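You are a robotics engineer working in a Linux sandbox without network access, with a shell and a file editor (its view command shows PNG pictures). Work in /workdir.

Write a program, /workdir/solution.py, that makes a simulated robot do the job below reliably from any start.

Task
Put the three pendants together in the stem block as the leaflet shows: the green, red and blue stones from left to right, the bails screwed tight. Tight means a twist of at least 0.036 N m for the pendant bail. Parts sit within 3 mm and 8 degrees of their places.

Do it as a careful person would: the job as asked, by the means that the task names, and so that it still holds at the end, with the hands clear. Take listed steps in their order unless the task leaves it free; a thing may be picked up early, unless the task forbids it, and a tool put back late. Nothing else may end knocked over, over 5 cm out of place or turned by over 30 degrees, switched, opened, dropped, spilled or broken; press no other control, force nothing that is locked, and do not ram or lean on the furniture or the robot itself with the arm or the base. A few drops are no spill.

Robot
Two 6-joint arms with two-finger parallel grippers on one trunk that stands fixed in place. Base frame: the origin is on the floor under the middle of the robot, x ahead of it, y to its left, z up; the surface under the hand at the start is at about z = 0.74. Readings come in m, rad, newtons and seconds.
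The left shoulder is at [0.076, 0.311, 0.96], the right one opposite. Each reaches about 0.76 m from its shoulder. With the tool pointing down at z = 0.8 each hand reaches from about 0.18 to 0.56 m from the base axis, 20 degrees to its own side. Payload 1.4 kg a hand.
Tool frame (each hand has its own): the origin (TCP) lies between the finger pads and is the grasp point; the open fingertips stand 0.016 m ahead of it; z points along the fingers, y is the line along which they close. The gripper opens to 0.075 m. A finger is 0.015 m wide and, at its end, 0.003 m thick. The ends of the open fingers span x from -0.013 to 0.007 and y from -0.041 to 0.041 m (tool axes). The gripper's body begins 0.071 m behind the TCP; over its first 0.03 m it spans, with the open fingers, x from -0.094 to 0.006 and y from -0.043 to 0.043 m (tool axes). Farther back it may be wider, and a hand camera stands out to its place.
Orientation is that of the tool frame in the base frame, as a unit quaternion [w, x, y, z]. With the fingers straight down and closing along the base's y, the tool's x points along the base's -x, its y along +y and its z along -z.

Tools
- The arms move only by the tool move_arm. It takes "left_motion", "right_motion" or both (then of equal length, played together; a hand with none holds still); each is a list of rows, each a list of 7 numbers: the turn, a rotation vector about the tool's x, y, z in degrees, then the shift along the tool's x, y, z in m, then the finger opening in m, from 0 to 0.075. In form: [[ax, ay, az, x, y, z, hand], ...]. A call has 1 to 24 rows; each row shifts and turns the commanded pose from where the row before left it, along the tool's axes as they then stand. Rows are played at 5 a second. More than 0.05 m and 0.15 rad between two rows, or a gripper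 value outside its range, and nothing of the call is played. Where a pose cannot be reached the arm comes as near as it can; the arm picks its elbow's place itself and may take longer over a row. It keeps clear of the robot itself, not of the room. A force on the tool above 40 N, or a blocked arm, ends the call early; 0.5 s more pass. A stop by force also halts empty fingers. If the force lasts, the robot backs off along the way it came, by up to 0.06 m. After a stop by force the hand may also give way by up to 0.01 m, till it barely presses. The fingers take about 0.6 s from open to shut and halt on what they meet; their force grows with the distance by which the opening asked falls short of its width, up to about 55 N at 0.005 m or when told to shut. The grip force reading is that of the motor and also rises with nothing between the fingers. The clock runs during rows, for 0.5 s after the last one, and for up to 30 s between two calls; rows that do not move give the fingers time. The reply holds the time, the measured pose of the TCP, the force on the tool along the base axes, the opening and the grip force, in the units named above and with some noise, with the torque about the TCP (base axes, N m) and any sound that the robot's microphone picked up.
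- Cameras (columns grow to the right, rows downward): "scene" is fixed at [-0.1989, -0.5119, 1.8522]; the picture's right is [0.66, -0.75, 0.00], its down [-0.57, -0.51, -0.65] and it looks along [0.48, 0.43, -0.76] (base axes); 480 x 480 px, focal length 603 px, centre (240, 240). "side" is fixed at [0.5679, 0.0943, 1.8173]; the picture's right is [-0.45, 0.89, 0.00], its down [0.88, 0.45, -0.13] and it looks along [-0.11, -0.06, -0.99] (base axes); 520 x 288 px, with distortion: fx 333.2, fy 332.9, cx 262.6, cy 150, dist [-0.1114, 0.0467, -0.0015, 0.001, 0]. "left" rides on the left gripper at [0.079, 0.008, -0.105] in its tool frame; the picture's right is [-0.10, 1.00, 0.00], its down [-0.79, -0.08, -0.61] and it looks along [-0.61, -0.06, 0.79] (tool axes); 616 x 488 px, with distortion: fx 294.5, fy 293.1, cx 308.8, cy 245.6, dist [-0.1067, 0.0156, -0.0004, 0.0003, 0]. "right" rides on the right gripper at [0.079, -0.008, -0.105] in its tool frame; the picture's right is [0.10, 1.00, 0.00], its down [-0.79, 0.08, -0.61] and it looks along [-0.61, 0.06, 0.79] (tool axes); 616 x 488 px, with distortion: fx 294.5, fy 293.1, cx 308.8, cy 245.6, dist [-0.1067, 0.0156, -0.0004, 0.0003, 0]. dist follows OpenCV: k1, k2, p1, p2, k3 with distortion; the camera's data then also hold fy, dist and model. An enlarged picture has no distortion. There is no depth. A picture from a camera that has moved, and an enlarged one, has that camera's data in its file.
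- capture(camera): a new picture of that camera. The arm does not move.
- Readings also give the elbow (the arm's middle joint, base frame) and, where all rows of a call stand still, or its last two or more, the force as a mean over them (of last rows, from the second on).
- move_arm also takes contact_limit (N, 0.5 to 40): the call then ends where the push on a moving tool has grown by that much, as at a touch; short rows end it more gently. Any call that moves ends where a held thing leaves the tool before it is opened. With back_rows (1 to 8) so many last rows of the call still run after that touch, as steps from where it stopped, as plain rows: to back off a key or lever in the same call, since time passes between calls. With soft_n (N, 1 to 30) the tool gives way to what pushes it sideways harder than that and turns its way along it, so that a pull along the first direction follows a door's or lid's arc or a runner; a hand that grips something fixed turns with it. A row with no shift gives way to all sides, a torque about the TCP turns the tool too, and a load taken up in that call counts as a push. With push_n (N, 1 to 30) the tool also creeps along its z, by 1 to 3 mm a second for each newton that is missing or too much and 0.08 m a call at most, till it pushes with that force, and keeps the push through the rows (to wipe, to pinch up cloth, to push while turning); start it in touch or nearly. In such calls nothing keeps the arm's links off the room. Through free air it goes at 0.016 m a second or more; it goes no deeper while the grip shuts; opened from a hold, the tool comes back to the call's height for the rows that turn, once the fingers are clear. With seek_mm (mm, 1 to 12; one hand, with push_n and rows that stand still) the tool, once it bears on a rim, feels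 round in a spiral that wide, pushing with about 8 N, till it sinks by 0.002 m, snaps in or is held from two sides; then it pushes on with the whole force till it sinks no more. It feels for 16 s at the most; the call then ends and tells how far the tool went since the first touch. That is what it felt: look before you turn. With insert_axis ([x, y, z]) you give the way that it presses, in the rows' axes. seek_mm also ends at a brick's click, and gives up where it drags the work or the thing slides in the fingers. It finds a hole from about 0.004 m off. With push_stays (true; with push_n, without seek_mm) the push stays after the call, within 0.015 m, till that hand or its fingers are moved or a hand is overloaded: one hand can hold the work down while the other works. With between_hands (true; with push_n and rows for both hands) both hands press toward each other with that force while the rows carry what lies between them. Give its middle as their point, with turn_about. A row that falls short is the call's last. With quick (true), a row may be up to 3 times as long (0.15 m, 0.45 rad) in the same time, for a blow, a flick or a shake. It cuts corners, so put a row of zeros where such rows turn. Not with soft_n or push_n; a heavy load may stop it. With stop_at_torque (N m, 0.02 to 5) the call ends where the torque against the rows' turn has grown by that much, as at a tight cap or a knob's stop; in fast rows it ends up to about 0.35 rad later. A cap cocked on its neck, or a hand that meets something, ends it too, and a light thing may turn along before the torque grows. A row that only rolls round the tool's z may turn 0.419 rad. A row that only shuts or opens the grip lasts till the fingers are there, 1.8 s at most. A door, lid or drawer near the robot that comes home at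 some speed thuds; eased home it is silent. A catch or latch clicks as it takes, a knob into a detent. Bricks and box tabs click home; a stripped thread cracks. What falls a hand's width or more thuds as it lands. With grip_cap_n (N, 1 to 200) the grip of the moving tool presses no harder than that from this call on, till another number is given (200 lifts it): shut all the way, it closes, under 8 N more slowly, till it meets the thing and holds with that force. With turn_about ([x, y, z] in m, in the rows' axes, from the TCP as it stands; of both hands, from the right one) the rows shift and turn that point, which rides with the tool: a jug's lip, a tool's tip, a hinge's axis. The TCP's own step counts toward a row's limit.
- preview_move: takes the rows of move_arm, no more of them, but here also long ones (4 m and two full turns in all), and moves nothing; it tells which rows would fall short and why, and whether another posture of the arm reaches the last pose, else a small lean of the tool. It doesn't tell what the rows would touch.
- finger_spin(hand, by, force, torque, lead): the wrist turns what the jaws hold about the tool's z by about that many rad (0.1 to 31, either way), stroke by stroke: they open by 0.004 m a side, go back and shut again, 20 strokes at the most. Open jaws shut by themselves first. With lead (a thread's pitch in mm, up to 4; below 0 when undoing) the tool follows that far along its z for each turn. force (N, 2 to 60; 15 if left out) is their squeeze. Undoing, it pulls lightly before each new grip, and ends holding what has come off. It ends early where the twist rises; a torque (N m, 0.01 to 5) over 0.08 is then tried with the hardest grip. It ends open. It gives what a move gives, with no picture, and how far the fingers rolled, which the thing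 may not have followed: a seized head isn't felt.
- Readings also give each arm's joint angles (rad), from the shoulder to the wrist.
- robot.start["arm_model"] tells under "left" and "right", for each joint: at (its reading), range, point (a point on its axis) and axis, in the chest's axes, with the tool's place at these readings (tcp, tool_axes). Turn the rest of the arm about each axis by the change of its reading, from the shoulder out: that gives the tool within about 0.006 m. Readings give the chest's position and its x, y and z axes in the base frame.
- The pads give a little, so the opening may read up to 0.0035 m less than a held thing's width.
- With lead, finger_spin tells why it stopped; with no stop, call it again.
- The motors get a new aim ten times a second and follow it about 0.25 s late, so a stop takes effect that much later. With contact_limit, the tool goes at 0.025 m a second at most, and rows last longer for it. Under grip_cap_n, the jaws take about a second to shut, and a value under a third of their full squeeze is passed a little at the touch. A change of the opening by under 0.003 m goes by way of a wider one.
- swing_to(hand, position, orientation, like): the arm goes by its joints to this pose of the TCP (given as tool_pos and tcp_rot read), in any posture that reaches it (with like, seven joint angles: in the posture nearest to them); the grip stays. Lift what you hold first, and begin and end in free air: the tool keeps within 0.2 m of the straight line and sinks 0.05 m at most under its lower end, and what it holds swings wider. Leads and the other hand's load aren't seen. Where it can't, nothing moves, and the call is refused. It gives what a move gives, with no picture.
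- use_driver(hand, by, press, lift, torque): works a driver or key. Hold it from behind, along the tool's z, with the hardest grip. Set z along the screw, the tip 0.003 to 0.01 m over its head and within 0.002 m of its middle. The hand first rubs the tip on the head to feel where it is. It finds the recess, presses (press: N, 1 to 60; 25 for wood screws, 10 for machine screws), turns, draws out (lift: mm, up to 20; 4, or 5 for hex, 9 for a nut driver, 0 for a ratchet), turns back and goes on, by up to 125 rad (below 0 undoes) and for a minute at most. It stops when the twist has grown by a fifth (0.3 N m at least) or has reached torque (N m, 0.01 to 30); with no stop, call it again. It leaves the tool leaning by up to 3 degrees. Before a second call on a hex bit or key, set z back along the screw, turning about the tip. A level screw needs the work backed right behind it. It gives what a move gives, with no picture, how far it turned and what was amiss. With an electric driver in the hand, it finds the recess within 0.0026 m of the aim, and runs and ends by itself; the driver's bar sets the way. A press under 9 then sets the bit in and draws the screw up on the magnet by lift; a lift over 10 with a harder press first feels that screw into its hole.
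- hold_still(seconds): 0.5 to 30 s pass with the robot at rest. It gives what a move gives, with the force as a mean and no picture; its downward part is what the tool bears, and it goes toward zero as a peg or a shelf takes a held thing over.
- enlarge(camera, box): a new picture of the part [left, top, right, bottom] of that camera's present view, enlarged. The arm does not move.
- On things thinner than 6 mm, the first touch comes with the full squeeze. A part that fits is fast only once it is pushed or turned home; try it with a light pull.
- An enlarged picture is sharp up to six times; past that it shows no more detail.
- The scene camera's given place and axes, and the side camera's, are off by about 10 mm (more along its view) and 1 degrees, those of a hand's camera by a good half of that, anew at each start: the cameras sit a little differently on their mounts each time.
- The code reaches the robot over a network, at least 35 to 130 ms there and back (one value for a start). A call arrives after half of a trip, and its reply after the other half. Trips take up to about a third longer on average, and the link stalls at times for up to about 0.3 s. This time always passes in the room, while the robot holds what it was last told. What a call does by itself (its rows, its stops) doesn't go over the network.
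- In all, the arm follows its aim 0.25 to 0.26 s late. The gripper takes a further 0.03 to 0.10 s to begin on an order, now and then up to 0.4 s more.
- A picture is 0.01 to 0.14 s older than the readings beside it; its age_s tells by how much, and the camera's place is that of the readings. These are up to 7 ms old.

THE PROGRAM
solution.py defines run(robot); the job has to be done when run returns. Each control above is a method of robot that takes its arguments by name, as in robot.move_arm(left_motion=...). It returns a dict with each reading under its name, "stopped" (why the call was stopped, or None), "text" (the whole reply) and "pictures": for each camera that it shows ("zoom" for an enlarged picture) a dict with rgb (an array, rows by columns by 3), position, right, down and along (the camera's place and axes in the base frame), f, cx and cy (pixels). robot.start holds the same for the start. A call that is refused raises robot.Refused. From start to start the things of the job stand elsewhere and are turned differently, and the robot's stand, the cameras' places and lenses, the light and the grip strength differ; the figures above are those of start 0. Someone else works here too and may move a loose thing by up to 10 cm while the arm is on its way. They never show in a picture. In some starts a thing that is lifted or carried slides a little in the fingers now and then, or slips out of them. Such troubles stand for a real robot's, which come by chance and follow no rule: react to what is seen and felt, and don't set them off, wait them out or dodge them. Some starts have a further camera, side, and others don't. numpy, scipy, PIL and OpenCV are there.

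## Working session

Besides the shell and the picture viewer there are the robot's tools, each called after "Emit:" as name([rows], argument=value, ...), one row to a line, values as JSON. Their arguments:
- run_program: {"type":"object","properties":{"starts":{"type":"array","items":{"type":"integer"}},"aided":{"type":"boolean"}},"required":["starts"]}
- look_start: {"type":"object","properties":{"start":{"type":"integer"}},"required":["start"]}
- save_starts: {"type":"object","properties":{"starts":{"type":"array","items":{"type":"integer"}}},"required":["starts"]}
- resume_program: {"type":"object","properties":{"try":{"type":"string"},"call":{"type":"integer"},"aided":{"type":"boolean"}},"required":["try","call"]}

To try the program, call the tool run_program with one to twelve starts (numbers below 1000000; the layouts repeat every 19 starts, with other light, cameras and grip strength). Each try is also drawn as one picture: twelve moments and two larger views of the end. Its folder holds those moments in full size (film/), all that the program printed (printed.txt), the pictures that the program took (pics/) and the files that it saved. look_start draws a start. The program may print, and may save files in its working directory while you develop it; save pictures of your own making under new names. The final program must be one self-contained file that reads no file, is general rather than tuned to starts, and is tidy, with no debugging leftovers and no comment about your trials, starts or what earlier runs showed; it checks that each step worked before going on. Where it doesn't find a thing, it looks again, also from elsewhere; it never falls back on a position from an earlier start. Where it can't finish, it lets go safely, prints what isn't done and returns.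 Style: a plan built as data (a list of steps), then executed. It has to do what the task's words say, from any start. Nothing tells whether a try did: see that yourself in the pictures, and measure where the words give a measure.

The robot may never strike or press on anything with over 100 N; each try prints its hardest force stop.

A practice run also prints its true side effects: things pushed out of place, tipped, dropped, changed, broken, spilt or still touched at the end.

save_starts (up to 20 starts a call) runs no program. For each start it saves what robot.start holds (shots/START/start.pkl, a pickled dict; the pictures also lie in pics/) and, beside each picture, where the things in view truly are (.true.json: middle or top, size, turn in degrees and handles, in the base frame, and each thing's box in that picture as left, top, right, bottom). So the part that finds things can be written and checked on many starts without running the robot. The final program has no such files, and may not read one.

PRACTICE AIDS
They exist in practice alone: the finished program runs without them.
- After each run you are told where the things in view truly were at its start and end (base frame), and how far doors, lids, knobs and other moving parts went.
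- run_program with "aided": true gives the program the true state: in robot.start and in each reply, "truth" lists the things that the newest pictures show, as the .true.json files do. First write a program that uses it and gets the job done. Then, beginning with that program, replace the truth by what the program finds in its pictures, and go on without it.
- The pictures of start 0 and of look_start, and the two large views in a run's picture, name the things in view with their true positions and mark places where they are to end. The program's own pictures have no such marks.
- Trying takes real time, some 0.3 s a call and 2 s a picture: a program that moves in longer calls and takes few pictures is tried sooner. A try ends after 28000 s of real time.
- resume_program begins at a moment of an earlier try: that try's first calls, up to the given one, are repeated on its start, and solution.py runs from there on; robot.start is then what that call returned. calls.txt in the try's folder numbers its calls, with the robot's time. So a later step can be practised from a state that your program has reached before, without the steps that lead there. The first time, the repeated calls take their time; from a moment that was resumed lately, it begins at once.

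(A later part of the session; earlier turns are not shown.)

```bash
cd /workdir && ls && wc -l src/* && cat src/80_job.py
```

```text
old
pics
runs
shots
show_green_stone_0.pkl
show_green_stone_45.pkl
show_left_bail_0.pkl
show_left_bail_45.pkl
show_left_lower_dome_0.pkl
show_left_lower_dome_45.pkl
show_left_stem_0.pkl
show_left_stem_45.pkl
show_left_upper_dome_0.pkl
show_left_upper_dome_45.pkl
solution.py
src
start0
tmp
tools
  139 src/10_geom.py
  106 src/20_shapes.py
  193 src/30_vision.py
  112 src/40_belief.py
  273 src/50_scene.py
  212 src/60_arm.py
  166 src/70_plan.py
  449 src/80_job.py
   44 src/90_run.py
 1694 total


# ---------------------------------------------------------------- the steps of the job

@dataclass(frozen=True)
class Part:
    name: str
    kind: Kind
    slot: int             # which socket it belongs to
    label: str = "metal"  # its colour
    home: tuple = None    # the board on which it is laid out, and its row and height there in mm


# Places to look at, for the left arm: x, y, distance, and the hand's tilt, lean and roll.
LOOKOUTS = [(.53, .28, .32, 25, 0, 0), (.53, .27, .2, 10, 25, 70), (.44, .25, .12, 0, 0, 0), (.53, .27, .2, 30, -25, -70),
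            (.64, .3, .25, 35, 0, 0), (.6, .04, .25, 40, 0, 0), (.48, .02, .3, 30, 0, 0), (.46, .05, .18, 20, -20, 60),
            (.44, .06, .17, 20, 15, -60), (.34, .05, .24, 12, 0, 0)]


GRASPED, SLID = spread((.7, .4, .5), (2, 3, 1)), spread((2, .3, 3), (1.5, 7, 1.5))
SEATED, SHIFTED = spread((.3, .3, .25), (.5, .5, 2.5)), spread((2, 2, .5), (3, 3, 3))
TIGHT = .06  # N m, well above what is asked
WEDGED = 22  # N, more than it takes to slide the block
TRIES = np.array([(0, 0), (0, 0), (1, 0), (-1, 0), (0, 1), (0, -1), (2, 0), (-2, 0)]) * MM


def laid_out(part):
    """A part's pose on its board, its deviations, and the board."""
    board, row, height = part.home
    return level_pose(SLOTS[part.slot] * MM, row * MM, height * MM), spread((.8, .8, .3), 1.5), board


def lookout(side, x, y, distance, tilt, lean, roll):
    sign = SIDES[side]
    place = np.array([x, sign * y, TABLE + .01])
    axes = hand_axes(bearing(side, place), tilt * DEG, sign * lean * DEG, sign * roll * DEG)
    return pose(place - distance * axes[:, 2], axes)


def vantage(arm, place, height, lean=0, roll=0):
    """A pose from which a hand looks at a place."""
    for tilt in range(15, 55, 5):
        axes = hand_axes(bearing(arm.side, place), tilt * DEG, lean * DEG, roll * DEG)
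        tool = pose(place + axes[:, 2] * (TABLE + height - place[2]) / axes[2, 2], axes)
        if arm.joints_for(tool, .05) is not None:
            break
    return tool


class Job:
    def __init__(self, robot):
        self.robot, self.scene = robot, Scene()
        self.arms = [Arm(robot, self.scene, side) for side in SIDES]
        self.views, self.mounted = [], []
        self.held = self.grasped = None  # the arm and the part in its hand, and the part's pose in that hand

    def use(self, arm):
        """Get the other arm out of the way."""
        for other in self.arms:
            if other is not arm:
                other.park()
        return arm

    def arm_for(self, place):
        return self.use(max(self.arms, key=lambda arm: SIDES[arm.side] * place[1] - .08 * arm.parked))

    def observe(self, arm, name, *landmarks, margin=.025):
        """Look at a thing and what is round it; gives the names of those that are there."""
        scene = self.scene
        view = arm.look(np.concatenate([scene.points(thing) for thing in (name, *landmarks) if thing == name or thing not in SLABS]), margin)
        plays = {name: SLID if scene.parents[name] == arm.tool else SHIFTED}
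        return {thing for thing in dict.fromkeys((name, *landmarks, *scene.slabs())) if scene.see(view, thing, plays.get(thing))}

    # ---- finding things

    def survey(self):
        """Find the boards and the block, and learn the arms' errors from seeing them from many sides."""
        scene, fingers, self.views = self.scene, [], []
        for arm in self.arms:
            arm.park()
        for arm in self.arms:
            self.use(arm).swing(pose((.26, .3 * SIDES[arm.side], .84), hand_axes(0, -20 * DEG)))
            fingers.append(arm.look(carry(arm.frame(), box(10, 90, -25, 16)), .015))
            if not scene.see_fingers(fingers[-1]):
                raise Trouble(f"the {arm.side} camera does not show the fingers")
            for aim in LOOKOUTS:
                arm.swing(lookout(arm.side, *aim))
                self.views.append(arm.look())
        for side in SIDES:
            own = [view for view in self.views if view.side == side]
            scene.find_slab(own[:1], f"{side} board")
            for view in own:
                scene.see(view, f"{side} board")
        scene.doubt_arms()
        for view in fingers:
            scene.see_fingers(view)
        merits = dict.fromkeys(SLABS, 0)
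        for name in SLABS:
            scene.find_slab(self.views, name)
        for view in self.views:
            for name in sorted(SLABS, key=lambda name: name != f"{view.side} board"):
                merits[name] += scene.see(view, name)
        if min(merits.values()) < 3:
            raise Trouble(f"the {min(merits, key=merits.get)} is not to be seen")
        if sum(scene.plate_vote(view) for view in self.views) < 0:
            scene.values["block"] = scene.values["block"] @ level_pose(0, 0, 0, np.pi)

    def take_stock(self, parts):
        for part in parts:
            if part.home:
                self.scene.add(part.name, part.kind.shape, *laid_out(part))
        self.find([part for part in parts if part.name not in self.scene.shapes])

    def sweep(self):
        for arm in self.arms:
            for aim in LOOKOUTS:
                self.use(arm).travel(lookout(arm.side, *aim))
                yield arm.look()

    def find(self, parts):
        """Find loose parts in the latest views, and else in new ones from all round."""
        missing, tried = list(parts), []
        for view in itertools.chain(self.views, self.sweep()):
            for label, place, area in self.scene.blobs(view):
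                alike = [part for part in missing if part.label == label and part.kind.area[0] < area / MM ** 2 < part.kind.area[1]]
                if alike and all(norm(place - other) > .015 for other in tried) and (label != "metal" or place[0] < LEAFLET_FOOT):
                    if self.identify(alike[0], place):
                        missing.remove(alike[0])
                    else:
                        tried.append(place)
            if not missing:
                return
        raise Trouble("not found: " + ", ".join(part.name for part in missing))

    def identify(self, part, place):
        """Look closely at a place from two sides, and enter the part in the scene if it lies there."""
        scene, arm, views = self.scene, self.arm_for(place), []
        first = 1 if arm.reading.joints[5] > 0 else -1
        for sign in (first, -first):
            arm.travel(vantage(arm, place, .105, 10 * sign, 55 * sign))
            views.append(arm.look(place[None], .05))
            for name in scene.slabs():
                scene.see(views[-1], name)
        known = part.name in scene.values
        seeds = [laid_out(part)] if part.home else []
        if known and norm((place - self.seat(part)[:3, 3])[:2]) < 8 * MM:
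            seeds += self.seated_poses(part, self.bearer(part))
        if scene.discover(views, part.name, part.kind, seeds):
            return True
        for order in (views, views[::-1]):
            spots = [spot for label, spot, area in scene.blobs(order[0])
                     if label == part.label and area > part.kind.area[0] * MM ** 2 and norm(spot - place) < .05]
            if known and not spots:
                spots = [scene.frame(part.name)[:3, 3]]
            for spot in sorted(spots, key=lambda spot: norm(spot - place))[:1]:
                if scene.discover(order, part.name, part.kind, scene.resting_poses(order[0], part.kind, spot)):
                    return True
        return False

    # ---- the block

    def bring_block(self, leeway):
        """Slide the block to where both hands can work over it, with its plate towards the robot."""
        scene = self.scene
        for slack in np.linspace(1, 2.4, 8):
            if (np.abs(gap(BENCH, scene.frame("block"))) < slack * leeway).all() or len(route := drag_route(scene)) < 3:
                return
            arm, hold, count = block_grasp(scene, self.arms, route)
            self.use(arm).opening = 70 * MM
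            arm.travel(raised(route[0] @ hold, HOVER))
            for height in (.02, 0):
                if "block" not in self.observe(arm, "block", margin=0):
                    raise Trouble("the block is not where it was")
                arm.glide(raised(scene.frame("block") @ hold, height))
            arm.grip(0)
            scene.hang("block", arm.tool, spread(1, .5))
            try:
                for frame in route[1:count] + 6 * [route[count - 1]]:
                    if abs(arm.reading.opening - 53 * MM) > 6 * MM:
                        raise Trouble("the block is not in the fingers")
                    goal = frame @ inverse(scene.values["block"])
                    aim = arm.joints_near(raised(goal, np.clip(MM - arm.miss(goal)[2], 0, 5 * MM)))  # never bear down on it
                    arm.play([aim + np.clip(.85 * (arm.command - arm.reading.joints), -.1, .1)], pace=.012, rest=0)
                    if arm.force > WEDGED or (np.abs(gap(route[count - 1], scene.frame("block"))) < spread(5, 3)).all():
                        break
            finally:
                here = scene.frame("block")
                scene.hang("block", None, spread((8, 8, 0), (0, 0, 6)), level_pose(*here[:2, 3], TABLE, yaw_of(here)))
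            arm.grip(70 * MM)
            arm.lift(.09, pace=.02)
            if "block" not in self.observe(arm, "block"):
                raise Trouble("the block is not where it was let go")
        raise Trouble("the block does not get to its place")

    # ---- the parts

    def seat(self, part):
        """Where a part belongs, as things stand."""
        if part.kind is STEM:
            return self.scene.frame("block") @ level_pose(SLOTS[part.slot] * MM, 0, STEM.seat)
        return self.scene.frame(self.bearer(part)) @ level_pose(0, 0, part.kind.seat - STEM.seat)

    def seated_poses(self, part, parent):
        """The poses that a part may have on its seat, each with its deviations and parent."""
        seat = inverse(self.scene.frame(parent)) @ self.seat(part)
        if part.kind is not BAIL:
            return [(seat, SHIFTED, parent)]
        return [(level_pose(0, 0, seat[2, 3] + 1.5 * MM, yaw * DEG), spread((1, 1, 2), (2, 2, 12)), parent) for yaw in range(0, 180, 30)]

    def in_place(self, part):
        offset = gap(self.seat(part), self.scene.frame(part.name))[:3]
        return norm(offset * (1, 1, .4 if part.kind is BAIL else 1)) < 3 * MM  # a bail has yet to be screwed down

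    def stack(self, part):
        """The parts under a part in its pendant."""
        return [other.name for other in self.mounted if other.slot == part.slot and other != part]

    def bearer(self, part):
        return (*self.stack(part), "block")[0]

    def landmark(self, part):
        """What shows best where a part's pin or socket is."""
        return ["block", *(other.name for other in self.mounted if other.slot == part.slot and other != part and other.kind is not STONE)][-1]

    def endings(self, part, leeway=0):
        """The two ways to get rid of a part again: seating it, and setting it down."""
        return (seating(self.scene.room(part.name, *self.stack(part)), part.kind, self.seat(part), part.kind.slant + leeway),
                staging(self.scene, part.name, part.kind))

    def pick(self, part):
        """Take a part so that it can be seated, or failing that, so that it can be set down more handily."""
        scene, name, kind = self.scene, part.name, part.kind
        endings = self.endings(part)
        grasp = best_grasp(scene, self.arms, name, kind, lambda *hold: min(ending(*hold)[0] for ending in endings))
        if grasp is None:
            raise Trouble(f"no hand can take the {name}")
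        arm, self.views = self.use(grasp.arm), []

        def goal(height):
            return pose(carry(scene.frame(name), kind.grip * Z) + height * Z) @ grasp.tool

        def check():
            if name not in self.observe(arm, name):
                scene.forget(name)
                raise Trouble(f"the {name} is not where it was")
        arm.opening = grasp.opening
        arm.travel(goal(HOVER))
        check()
        arm.glide(goal(.014))
        check()
        for _ in range(3):
            arm.approach(goal(0), tolerance=1.1 * MM)
            arm.hold()
            check()
            if norm(arm.miss(goal(0))) < 1.8 * MM:
                break
        arm.grip(0, kind.squeeze)
        held = right_way_up(kind, inverse(arm.frame()) @ scene.frame(name))
        if kind in (STEM, BAIL):  # the fingers square it up
            faces = (*held[:3, :2].T, *-held[:3, :2].T) if kind is STEM else [unit(held[:3, :2] @ held[1, :2])]
            held = nudged(held, np.r_[0, 0, 0, np.cross(max(faces, key=lambda normal: normal[1]), Y)])
        held[1, 3] -= carry(held, kind.grip * Z)[1]
        scene.put(name, held, GRASPED, arm.tool)
        self.held, self.grasped = (arm, part), held
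        arm.lift(HOVER)
        self.check_held()

    def holds(self):
        """Whether the fingers still have the part; if not, it is given up for lost."""
        arm, part = self.held
        if not -4 * MM < arm.reading.opening - part.kind.width < 2.5 * MM:
            self.held = None
            self.scene.forget(part.name)
        return self.held is not None

    def check_held(self, *landmarks, **options):
        """Look at the part in the hand; tells whether one of the landmarks shows too."""
        arm, part = self.held
        if not self.holds():
            raise Trouble(f"the {part.name} is not in the fingers")
        self.scene.put(part.name, self.grasped, GRASPED, arm.tool)
        return bool(self.observe(arm, part.name, *landmarks, **options) & set(landmarks))

    def release(self, parent, deviations, frame=None):
        (arm, part), self.held = self.held, None
        self.scene.hang(part.name, parent, deviations, frame)
        arm.grip(part.kind.width + 12 * MM)
        arm.lift(HOVER)

    def set_down(self):
        """Put the part in the hand on a free spot of the table."""
        scene, (arm, part) = self.scene, self.held
        ending = staging(scene, part.name, part.kind)
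        arm.travel(raised(ending(arm, scene.values[part.name])[1], HOVER))
        self.check_held()
        goal = ending(arm, scene.values[part.name])[1]
        arm.glide(raised(goal, .02), raised(goal, .008))
        arm.sink(1.5 * MM - arm.miss(goal)[2])
        self.release(None, SHIFTED)
        scene.forget(part.name)

    def insert(self, end):
        """Bring the part in the hand down on its pin or into its socket."""
        scene, (arm, part) = self.scene, self.held
        kind, landmark = part.kind, self.landmark(part)
        entry = (BLOCK_TOP if kind is STEM else PIN_TIP) - kind.seat - kind.mouth

        def goal(height, aside=(0, 0)):
            seat, held = self.seat(part), scene.values[part.name]
            yaw = yaw_of(inverse(seat) @ end @ held)
            yaw -= wrapped(yaw, np.pi / 2) * (kind is STEM)
            tool = seat @ level_pose(0, 0, entry + height, yaw) @ inverse(held)
            return pose(aside[0] * np.cross(tool[:3, 1], Z) + aside[1] * tool[:3, 1]) @ tool, carry(held, kind.mouth * Z)
        arm.travel(goal(.035)[0])
        if not self.check_held(landmark, "block", margin=.07):
            raise Trouble(f"the {landmark} is not where it was")
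        for aside in TRIES:
            arm.glide(goal(.012)[0])
            self.check_held(landmark)
            arm.approach(*goal(.003, aside), tolerance=.7 * MM)
            self.check_held(landmark)
            if norm(arm.miss(*goal(.003, aside))[:2]) > .8 * MM:
                arm.approach(*goal(.003, aside), tolerance=.7 * MM)
            arm.sink(-arm.miss(*goal(kind.let_go - entry))[2])
            if self.has_taken(landmark) if kind is BAIL else self.has_sunk((entry + max(0, kind.let_go)) / 2):
                return
            if kind is STEM:
                arm.wiggle()
                arm.sink(4 * MM - arm.miss(*goal(kind.let_go - entry))[2], lag=9 * MM)
                if self.has_sunk(entry / 2):
                    return
            arm.lift(max(.003, arm.miss(*goal(.006))[2]))
        raise Trouble(f"the {part.name} does not go in")

    def has_sunk(self, height):
        """Whether the part in the hand is less than some height above its seat, and not beside it."""
        self.check_held()
        part = self.held[1]
        place = (inverse(self.seat(part)) @ self.scene.frame(part.name))[:3, 3]
        return place[2] < height and norm(place[:2]) < 4 * MM

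    def has_taken(self, dome):
        """Whether the bail in the hand has taken on its thread: the dome under it then follows a light pull."""
        scene, (arm, part) = self.scene, self.held
        low, resting = arm.frame(), scene.frame(dome)
        aside = low[:3, 1] * np.copysign(2 * MM, low[:3, 1] @ gap(scene.frame(part.name), self.seat(part))[:3])
        for lift in (.005, .008, .01):
            arm.glide(pose(aside + lift * Z) @ low, free=False)
            with scene.supposing():
                scene.loosen(dome, spread((3, 3, 5), 2))
                seen = dome in self.observe(arm, part.name, dome)
                pulled, followed = -arm.miss(low)[2], gap(scene.frame(dome), resting)[2]
            if seen and pulled > 6 * MM and followed < 1.3 * MM:
                return False
            if followed > 1.9 * MM or pulled > 8.5 * MM:
                break
        arm.glide(raised(low, -MM), free=False)
        return followed > 1.3 * MM or not seen

    def mount(self, part):
        """Put a part in its place, setting it down on the way as often as it takes to get a handy grip."""
        scene, name, kind = self.scene, part.name, part.kind
        self.bring_block(spread(50, 25))
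        for _ in range(8):
            if name not in scene.shapes and not self.identify(part, np.r_[scene.frame(name)[:2, 3], TABLE + .01]):
                self.find([part])
            if self.in_place(part):
                return self.mounted.append(part)
            self.pick(part)
            arm = self.held[0]
            (cost, end), (detour, _) = (ending(arm, scene.values[name]) for ending in self.endings(part, 5))
            if cost > detour + 3:
                self.set_down()
                continue
            self.insert(end)
            seat = self.seat(part)
            self.release(self.bearer(part), SEATED, seat @ level_pose(0, 0, 0, yaw_of(inverse(seat) @ scene.frame(name))))
            if name not in self.observe(arm, name, self.landmark(part)):
                scene.forget(name)
        raise Trouble(f"the {name} does not get to its place")

    def find_bail(self, arm, part):
        """Look at a bail on its stem; gives the angle of its loop."""
        scene, dome = self.scene, self.landmark(part)
        view = arm.look(np.r_[scene.points(part.name), scene.points(dome)], .015)
        scene.see(view, "block")
        scene.see(view, dome, SHIFTED)
        if not scene.discover([view], part.name, BAIL, self.seated_poses(part, dome)):
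            raise Trouble(f"the {part.name} is not on its stem")
        return yaw_of(scene.frame(part.name))

    def screw(self, part):
        """Turn a bail stroke by stroke till it lags behind the fingers, then harder till the wrist feels it tight."""
        self.bring_block(spread(50, 25))
        arm = self.arm_for(self.seat(part)[:3, 3])

        def stroke():
            place = carry(self.seat(part), (BAIL.grip + 1.5 * MM) * Z)
            return [pinching(place, hand_axes(bearing(arm.side, place) + turn * DEG)) for turn in np.linspace(70, -70, 11)]
        arm.opening = 30 * MM
        arm.travel(raised(stroke()[0], HOVER))
        self.find_bail(arm, part)
        arm.glide(stroke()[0])
        angle, snug, proof = self.find_bail(arm, part), False, 0
        for _ in range(36):
            squeeze, steps, torque = (35, 4, TIGHT) if snug else (BAIL.squeeze, 10, 1)
            start = arm.reading.joints[5]
            arm.grip(0, squeeze)
            stopped = arm.twist(stroke()[1:1 + steps], torque)
            rolled, gripped = arm.reading.joints[5] - start, abs(arm.reading.opening - BAIL.width) < 2.5 * MM
            arm.grip(30 * MM)
            arm.glide(*stroke()[int(abs(rolled) / (15 * DEG))::-1], quick=True)
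            before, angle = angle, self.find_bail(arm, part)
            firm = snug and gripped and abs(wrapped(angle - before, np.pi)) < 20 * DEG
            proof = proof + (2 if stopped else 1) if firm else 0  # a hard grip that slips counts half
            snug = stopped or abs(wrapped(angle - before - rolled, np.pi)) > 30 * DEG
            if proof >= 4:
                return arm.lift(HOVER)
        raise Trouble(f"the {part.name} does not get tight")

    def inspect(self, part):
        """Check that a finished pendant stands upright in its socket, with its bail down."""
        def place():
            return carry(self.scene.frame("block"), (SLOTS[part.slot] * MM, 0, BAIL.seat))
        arm = self.arm_for(place())
        arm.travel(pinching(place() + HOVER * Z, hand_axes(bearing(arm.side, place()), -15 * DEG)))
        self.find_bail(arm, part)
        if norm((self.scene.frame(part.name)[:3, 3] - place()) * (1, 1, .7)) > 3 * MM:
            raise Trouble(f"the {part.name} is not in its place")

    # ---- after trouble, and at the end

    def rest(self):
        """Empty the hands safely and take them away."""
        if self.held and self.holds():
            self.set_down()
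        for arm in self.arms:
            if not arm.parked:
                arm.grip(min(OPEN, max(arm.opening, arm.reading.opening + 12 * MM)))
                arm.park()

    def recover(self):
        self.rest()
        self.views = list(self.sweep())
        for name in self.scene.slabs():
            if not self.scene.confirm(self.views, name):
                self.scene.find_slab(self.views, name)
                if not self.scene.confirm(self.views, name):
                    raise Trouble(f"the {name} is not to be seen")
```

```bash
cd /workdir && cat src/90_run.py src/70_plan.py tools/build.py tools/drop.py
```

```text
# ---------------------------------------------------------------- the plan

def three(name, kind, home=None):
    return [Part(f"{place} {name}", kind, slot, home=home) for slot, place in enumerate(("left", "middle", "right"))]


PARTS = [*three("stem", STEM, ("left board", 65, 34.7)),
         *three("lower dome", LOWER_DOME, ("left board", 0, 25.6)),
         *[Part(f"{colour} stone", STONE, slot, colour) for slot, colour in enumerate(("green", "red", "blue"))],
         *three("upper dome", UPPER_DOME, ("right board", 40.5, 27)),
         *three("bail", BAIL)]

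PLAN = [("look round", Job.survey),
        ("find the parts", Job.take_stock, PARTS),
        ("bring the block near", Job.bring_block, spread(22, 12)),
        *[(f"fit the {part.name}", Job.mount, part) for part in PARTS],
        *[(f"tighten the {part.name}", Job.screw, part) for part in PARTS if part.kind is BAIL],
        *[(f"check the pendant with the {part.name}", Job.inspect, part) for part in PARTS if part.kind is BAIL],
        ("take the hands away", Job.rest)]


def attempt(job, step, arguments):
    """Do a step, taking stock anew after each trouble; gives the last trouble if it never works."""
    for again in range(5):
        try:
            if again:
                job.recover()
            return step(job, *arguments)
        except (Trouble, job.robot.Refused) as error:
            trouble = error
    return trouble


def run(robot):
    job = Job(robot)
    for number, (_, step, *arguments) in enumerate(PLAN):
        trouble = attempt(job, step, arguments)
        if trouble:
            with contextlib.suppress(Trouble, robot.Refused):
                job.rest()
            print(f"Stopped, since {trouble}. Not done: " + "; ".join(title for title, *_ in PLAN[number:]))
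            return


# ---------------------------------------------------------------- choosing grasps and ways

HOVER = 40 * MM
BENCH = level_pose(.3, 0, TABLE, -90 * DEG)
TRUNK_FRONT, NEAR_EDGE, LEAFLET_FOOT = .155, .175, .665
SPOTS = [(.345, y) for y in (.27, .21, .33, .39)]
TILTS = range(-35, 50, 5)
DETOUR = 15  # the cost of setting a part down on its way


@dataclass
class Grasp:
    arm: Arm
    tool: np.ndarray  # the tool's pose, from the place that it pinches
    opening: float


def pinching(place, axes):
    """The tool pose that has a place between its fingertips."""
    return pose(place - axes @ (PINCH - 4 * MM * axes[2, 0] * X), axes)


def strain(arm, tool):
    """How awkward a pose is for an arm; infinite if it cannot come down on it."""
    joints = arm.joints_for(tool, .06)
    if joints is None or arm.joints_for(raised(tool, HOVER), .02) is None:
        return np.inf
    if carry(arm_base(arm.side) @ chain(joints)[0], HAND_BULK[arm.side])[..., 0].min() < TRUNK_FRONT:
        return np.inf
    tilt = np.arccos(-tool[2, 2].clip(-1, 1))
    return (tilt / .45) ** 2 + (joints[4] / .7) ** 2 + (joints[5] / 1.4) ** 2 + 12 * max(0, -.2 - joints[2]) ** 2


def crowding(clearance, arm, tool, opening):
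    """How cramped the hand is at a pose; infinite if it touches something."""
    free = clearance(carry(raised(tool, 4 * MM), hand_points(arm.side, opening)))
    sight = np.linspace(PINCH, camera_mount(arm.side)[:3, 3], 40)[6:]
    return np.inf if free < -1 * MM else max(0, 4.5 - free / MM) ** 2.5 + 2 * (clearance(carry(tool, sight)) < 0)


def headings_for(kind, frame):
    """The directions along which the fingers may lie on a part, each with a cost."""
    axis = frame[:3, 2]
    if kind in (STEM, BAIL) and abs(axis[2]) < .7:
        return [(np.arctan2(axis[1], axis[0]) + (flip + skew) * DEG, abs(skew) / 3) for flip in (0, 180) for skew in (0, -12, 12, -24, 24)]
    return [(yaw_of(frame) + turn * DEG, 0) for turn in range(0, 360, 90 if kind is STEM else 15)]


def right_way_up(kind, held):
    """A part's pose in the hand; a stone is taken to have its top towards the wrist."""
    return held @ pose(axes=DOWN) if kind is STONE and held[2, 2] > 0 else held


def best_grasp(scene, arms, name, kind, ending):
    """The cheapest grasp of a part, given the cost of ending up with each way of holding it."""
    frame, clearance = scene.frame(name), scene.room(name)
    place = carry(frame, kind.grip * Z)
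    options = []
    for arm, (heading, cost), tilt in itertools.product(arms, headings_for(kind, frame), TILTS):
        tool = pinching(place, hand_axes(heading, tilt * DEG))
        cost += strain(arm, tool)
        options += [(cost + 2 * abs(shift), arm, tool @ pose(shift * MM * X)) for shift in (0, 2.5, -2)]
    least, best = np.inf, None
    for cost, arm, tool in sorted(options, key=lambda option: option[0]):
        if cost >= least:
            break
        cost += ending(arm, inverse(tool) @ frame)
        for spare, extra in ((14, 0), (9, 1), (6, 3)):
            opening = kind.width + spare * MM
            if cost + extra < least and (total := cost + extra + crowding(clearance, arm, tool, opening)) < least:
                least, best = total, Grasp(arm, pose(-place) @ tool, opening)
    return best


def seating(clearance, kind, seat, slant):
    """An ending with the part on its seat, for a hand that holds it at no more than some slant."""
    lowest = (4 if kind is STEM else -5) * MM

    def ending(arm, held):
        held = right_way_up(kind, held)
        if held[2, 2] > -np.cos(slant * DEG) or abs(held[1, 2]) > .2:
            return np.inf, None
        tools = [seat @ level_pose(0, 0, kind.let_go, turn * DEG) @ inverse(held) for turn in range(0, 360, 90 if kind is STEM else 15)]
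        costs = [strain(arm, tool) for tool in tools]
        costs = [cost + (crowding(clearance, arm, raised(tool, lowest), kind.width + 6 * MM) if cost < np.inf else 0)
                 for cost, tool in zip(costs, tools)]
        oblique = 1 - (held[:3, 2] @ unit(camera_mount(arm.side)[:3, 3] - PINCH)) ** 2
        return min(costs) + (10 if kind is STEM else 10 + 14 * oblique) * oblique, tools[np.argmin(costs)]
    return ending


def staging(scene, name, kind):
    """An ending with the part on a free spot near the arm: upright, or else lying so that the next grasp can right it."""
    clearance = scene.room(name)
    ways = [(tilt, 0) for tilt in TILTS] + [(-60, .045)] * (kind in (LOWER_DOME, UPPER_DOME))  # a dome can be tipped over its rim

    @functools.cache
    def choices(arm):
        spots = [np.array([x, SIDES[arm.side] * y, TABLE + 6 * MM]) for x, y in SPOTS]
        spot = max(spots, key=lambda spot: min(.07, *(norm(scene.points(other) - spot).min() for other in scene.shapes if other != name)))
        tools = np.array([pinching(spot + height * Z, hand_axes(bearing(arm.side, spot) + turn * DEG, tilt * DEG))
                          for turn in range(-90, 91, 15) for tilt, height in ways])
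        return tools, np.array([strain(arm, tool) + crowding(clearance, arm, tool, kind.width + 14 * MM) for tool in tools])

    def ending(arm, held):
        tools, costs = choices(arm)
        axes = tools[:, :3, :3] @ right_way_up(kind, held)[:3, 2]
        tilts = np.arccos((np.abs(axes) if kind is STONE else axes)[:, 2].clip(-1, 1)) / DEG
        askew = np.abs(axes @ rot(bearing(arm.side, tools[0, :3, 3]) * Z)[:, 1:]).sum(1)
        costs = costs + np.where(tilts < kind.steady, 15 * tilts / kind.steady, 50 + 40 * askew)
        tool = tools[costs.argmin()]
        lowest = min(carry(tool @ held, np.concatenate(kind.shape.solids))[:, 2].min(), carry(tool, HAND_BULK[arm.side])[..., 2].min() - 6 * MM)
        return DETOUR + costs.min(), raised(tool, TABLE - lowest)
    return ending


def block_gaps(places, yaw, points):
    """How far the block stays from the nearest of some points, for each of its places."""
    offsets = (points[:, :2] - places[..., None, :2]) @ rot(yaw * Z)[:2, :2]
    return (np.abs(offsets) - BLOCK.solids[0].max(0)[:2]).max(-1).min(-1, initial=np.inf)


def drag_route(scene):
    """The block's poses on its cheapest way to the bench, round the boards and, if it can be, round the loose parts."""
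    start = scene.frame("block")
    shifts = np.meshgrid(np.arange(-28, 10), np.arange(-20, 21), indexing="ij")
    places, yaws = start[:2, 3] + .012 * np.stack(shifts, -1), yaw_of(start) + np.arange(0, 360, 7.5) * DEG
    fixed = np.concatenate([carry(scene.frame(f"{side} board"), edge_points(box(220, 200, 0, 0)[::2], .015)) for side in SIDES]
                           + [np.linspace((x, -.4, 0), (x, .4, 0), 60) for x in (NEAR_EDGE, LEAFLET_FOOT)])
    loose = np.concatenate([scene.points(name)[::20] for name in scene.shapes if name not in scene.slabs()])
    to_fixed, to_loose = (np.stack([block_gaps(places, yaw, points) for yaw in yaws], -1) for points in (fixed, loose))
    toll = 1 + 40 * np.clip(1 - to_fixed / .022, 0, None) ** 3 + 8 * np.clip(1.5 - to_loose / .02, 0, 1)
    astray = np.clip(np.abs(places - BENCH[:2, 3]) - (.012, .012), 0, None).sum(-1)[..., None] / .012
    askew = np.clip(np.abs(wrapped(yaws - yaw_of(BENCH))) / DEG - 8, 0, None) / 7.5
    moves = np.array([move for move in itertools.product((-1, 0, 1), repeat=3) if any(move)])
    toll[[0, -1]] = toll[:, [0, -1]] = np.inf
    cost, onward = 200 * (astray + askew) + 2 * toll, np.full(toll.shape, -1)
    for _, (number, move) in itertools.product(range(40), enumerate(moves)):
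        through = np.roll(cost, -move, (0, 1, 2)) + norm(move) * toll
        onward[through < cost], cost = number, np.minimum(cost, through)
    route = [(28, 20, 0)]
    while onward[route[-1]] >= 0:
        route.append(tuple((route[-1] + moves[onward[route[-1]]]) % toll.shape))
    return [level_pose(*places[i, j], TABLE, yaws[k]) for i, j, k in route]


def block_grasp(scene, arms, route):
    """The arm and the tool's pose on the block that take it farthest along a route, and how far."""
    clearance = scene.room("block")
    best = -np.inf, None
    for arm, along, flip, tilt in itertools.product(arms, range(-90, 91, 30), (0, np.pi), (0, 15, 30)):
        hold = pinching(np.array([along, 0, 9]) * MM, hand_axes(flip, tilt * DEG))
        costs = []
        for frame in route:
            cost = strain(arm, frame @ hold)
            if cost == np.inf or crowding(clearance, arm, frame @ hold, 56 * MM if costs else 70 * MM) == np.inf:
                break
            costs.append(cost)
        merit = len(costs) - np.mean(costs) - abs(along) / 25 if len(costs) > 1 else -np.inf
        if merit > best[0]:
            best = merit, (arm, hold, len(costs))
    if best[1] is None:
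        raise Trouble("no hand can get hold of the block")
    return best[1]
import glob,sys
a=dict(x.split('=',1) for x in sys.argv[1:] if '=' in x)
s=''.join(open(f).read() for f in sorted(glob.glob('/workdir/src/*.py')))
if 'final' not in sys.argv:
    s+=f"\n\nRESUME = {a.get('resume')!r}\nSTEPS = {a.get('steps')}\nCAP = {a.get('cap',3200)}\n"+open('/workdir/tools/wrap.py').read()
    if 'extra' in a: s+=open(a['extra']).read()
compile(s,'solution.py','exec');open('/workdir/solution.py','w').write(s);print(len(s.split('\n')),'lines')

# drop test
_ga = Recorder.__getattr__; DROP = dict(done=set(), job=None, rng=None)
def ga(s, n):
    call = _ga(s, n)
    def c(**k):
        job = DROP["job"]
        if n == "move_arm" and job and job.held and job.held[1].kind is DROP["kind"] and job.held[1].name not in DROP["done"] and "fit" not in HOOK:
            key = job.held[0].side + "_motion"; rows = k[key]
            if len(rows) > 4 and (sys._getframe(3).f_code.co_name == "travel" or sys._getframe(4).f_code.co_name == "lift" and DROP["rng"].random() < .25):
                DROP["done"].add(job.held[1].name); i = DROP["rng"].integers(3, len(rows))
                k[key] = rows[:i] + [[0] * 6 + [job.held[1].kind.width + .006]] * 2 + [[0] * 7] * 3
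                log("DROP", job.held[1].name); r = call(**k); r["stopped"] = REPLIES[-1][2]["stopped"] = "dropped"; return r
        return call(**k)
    return c
Recorder.__getattr__ = ga
def _pick(s, part):
    if DROP["job"] is None:
        h = int(abs(sum(s.robot.start["left_tool_pos"]) + sum(s.robot.start["right_force"])) * 1e4)
        DROP.update(job=s, rng=np.random.default_rng(h)); DROP["kind"] = [STEM, LOWER_DOME, LOWER_DOME, STONE, UPPER_DOME, UPPER_DOME][DROP["rng"].integers(6)]
    if DROP["done"] and part.kind is not DROP["kind"]: raise SystemExit
patch(Job, "pick", None, _pick)
```

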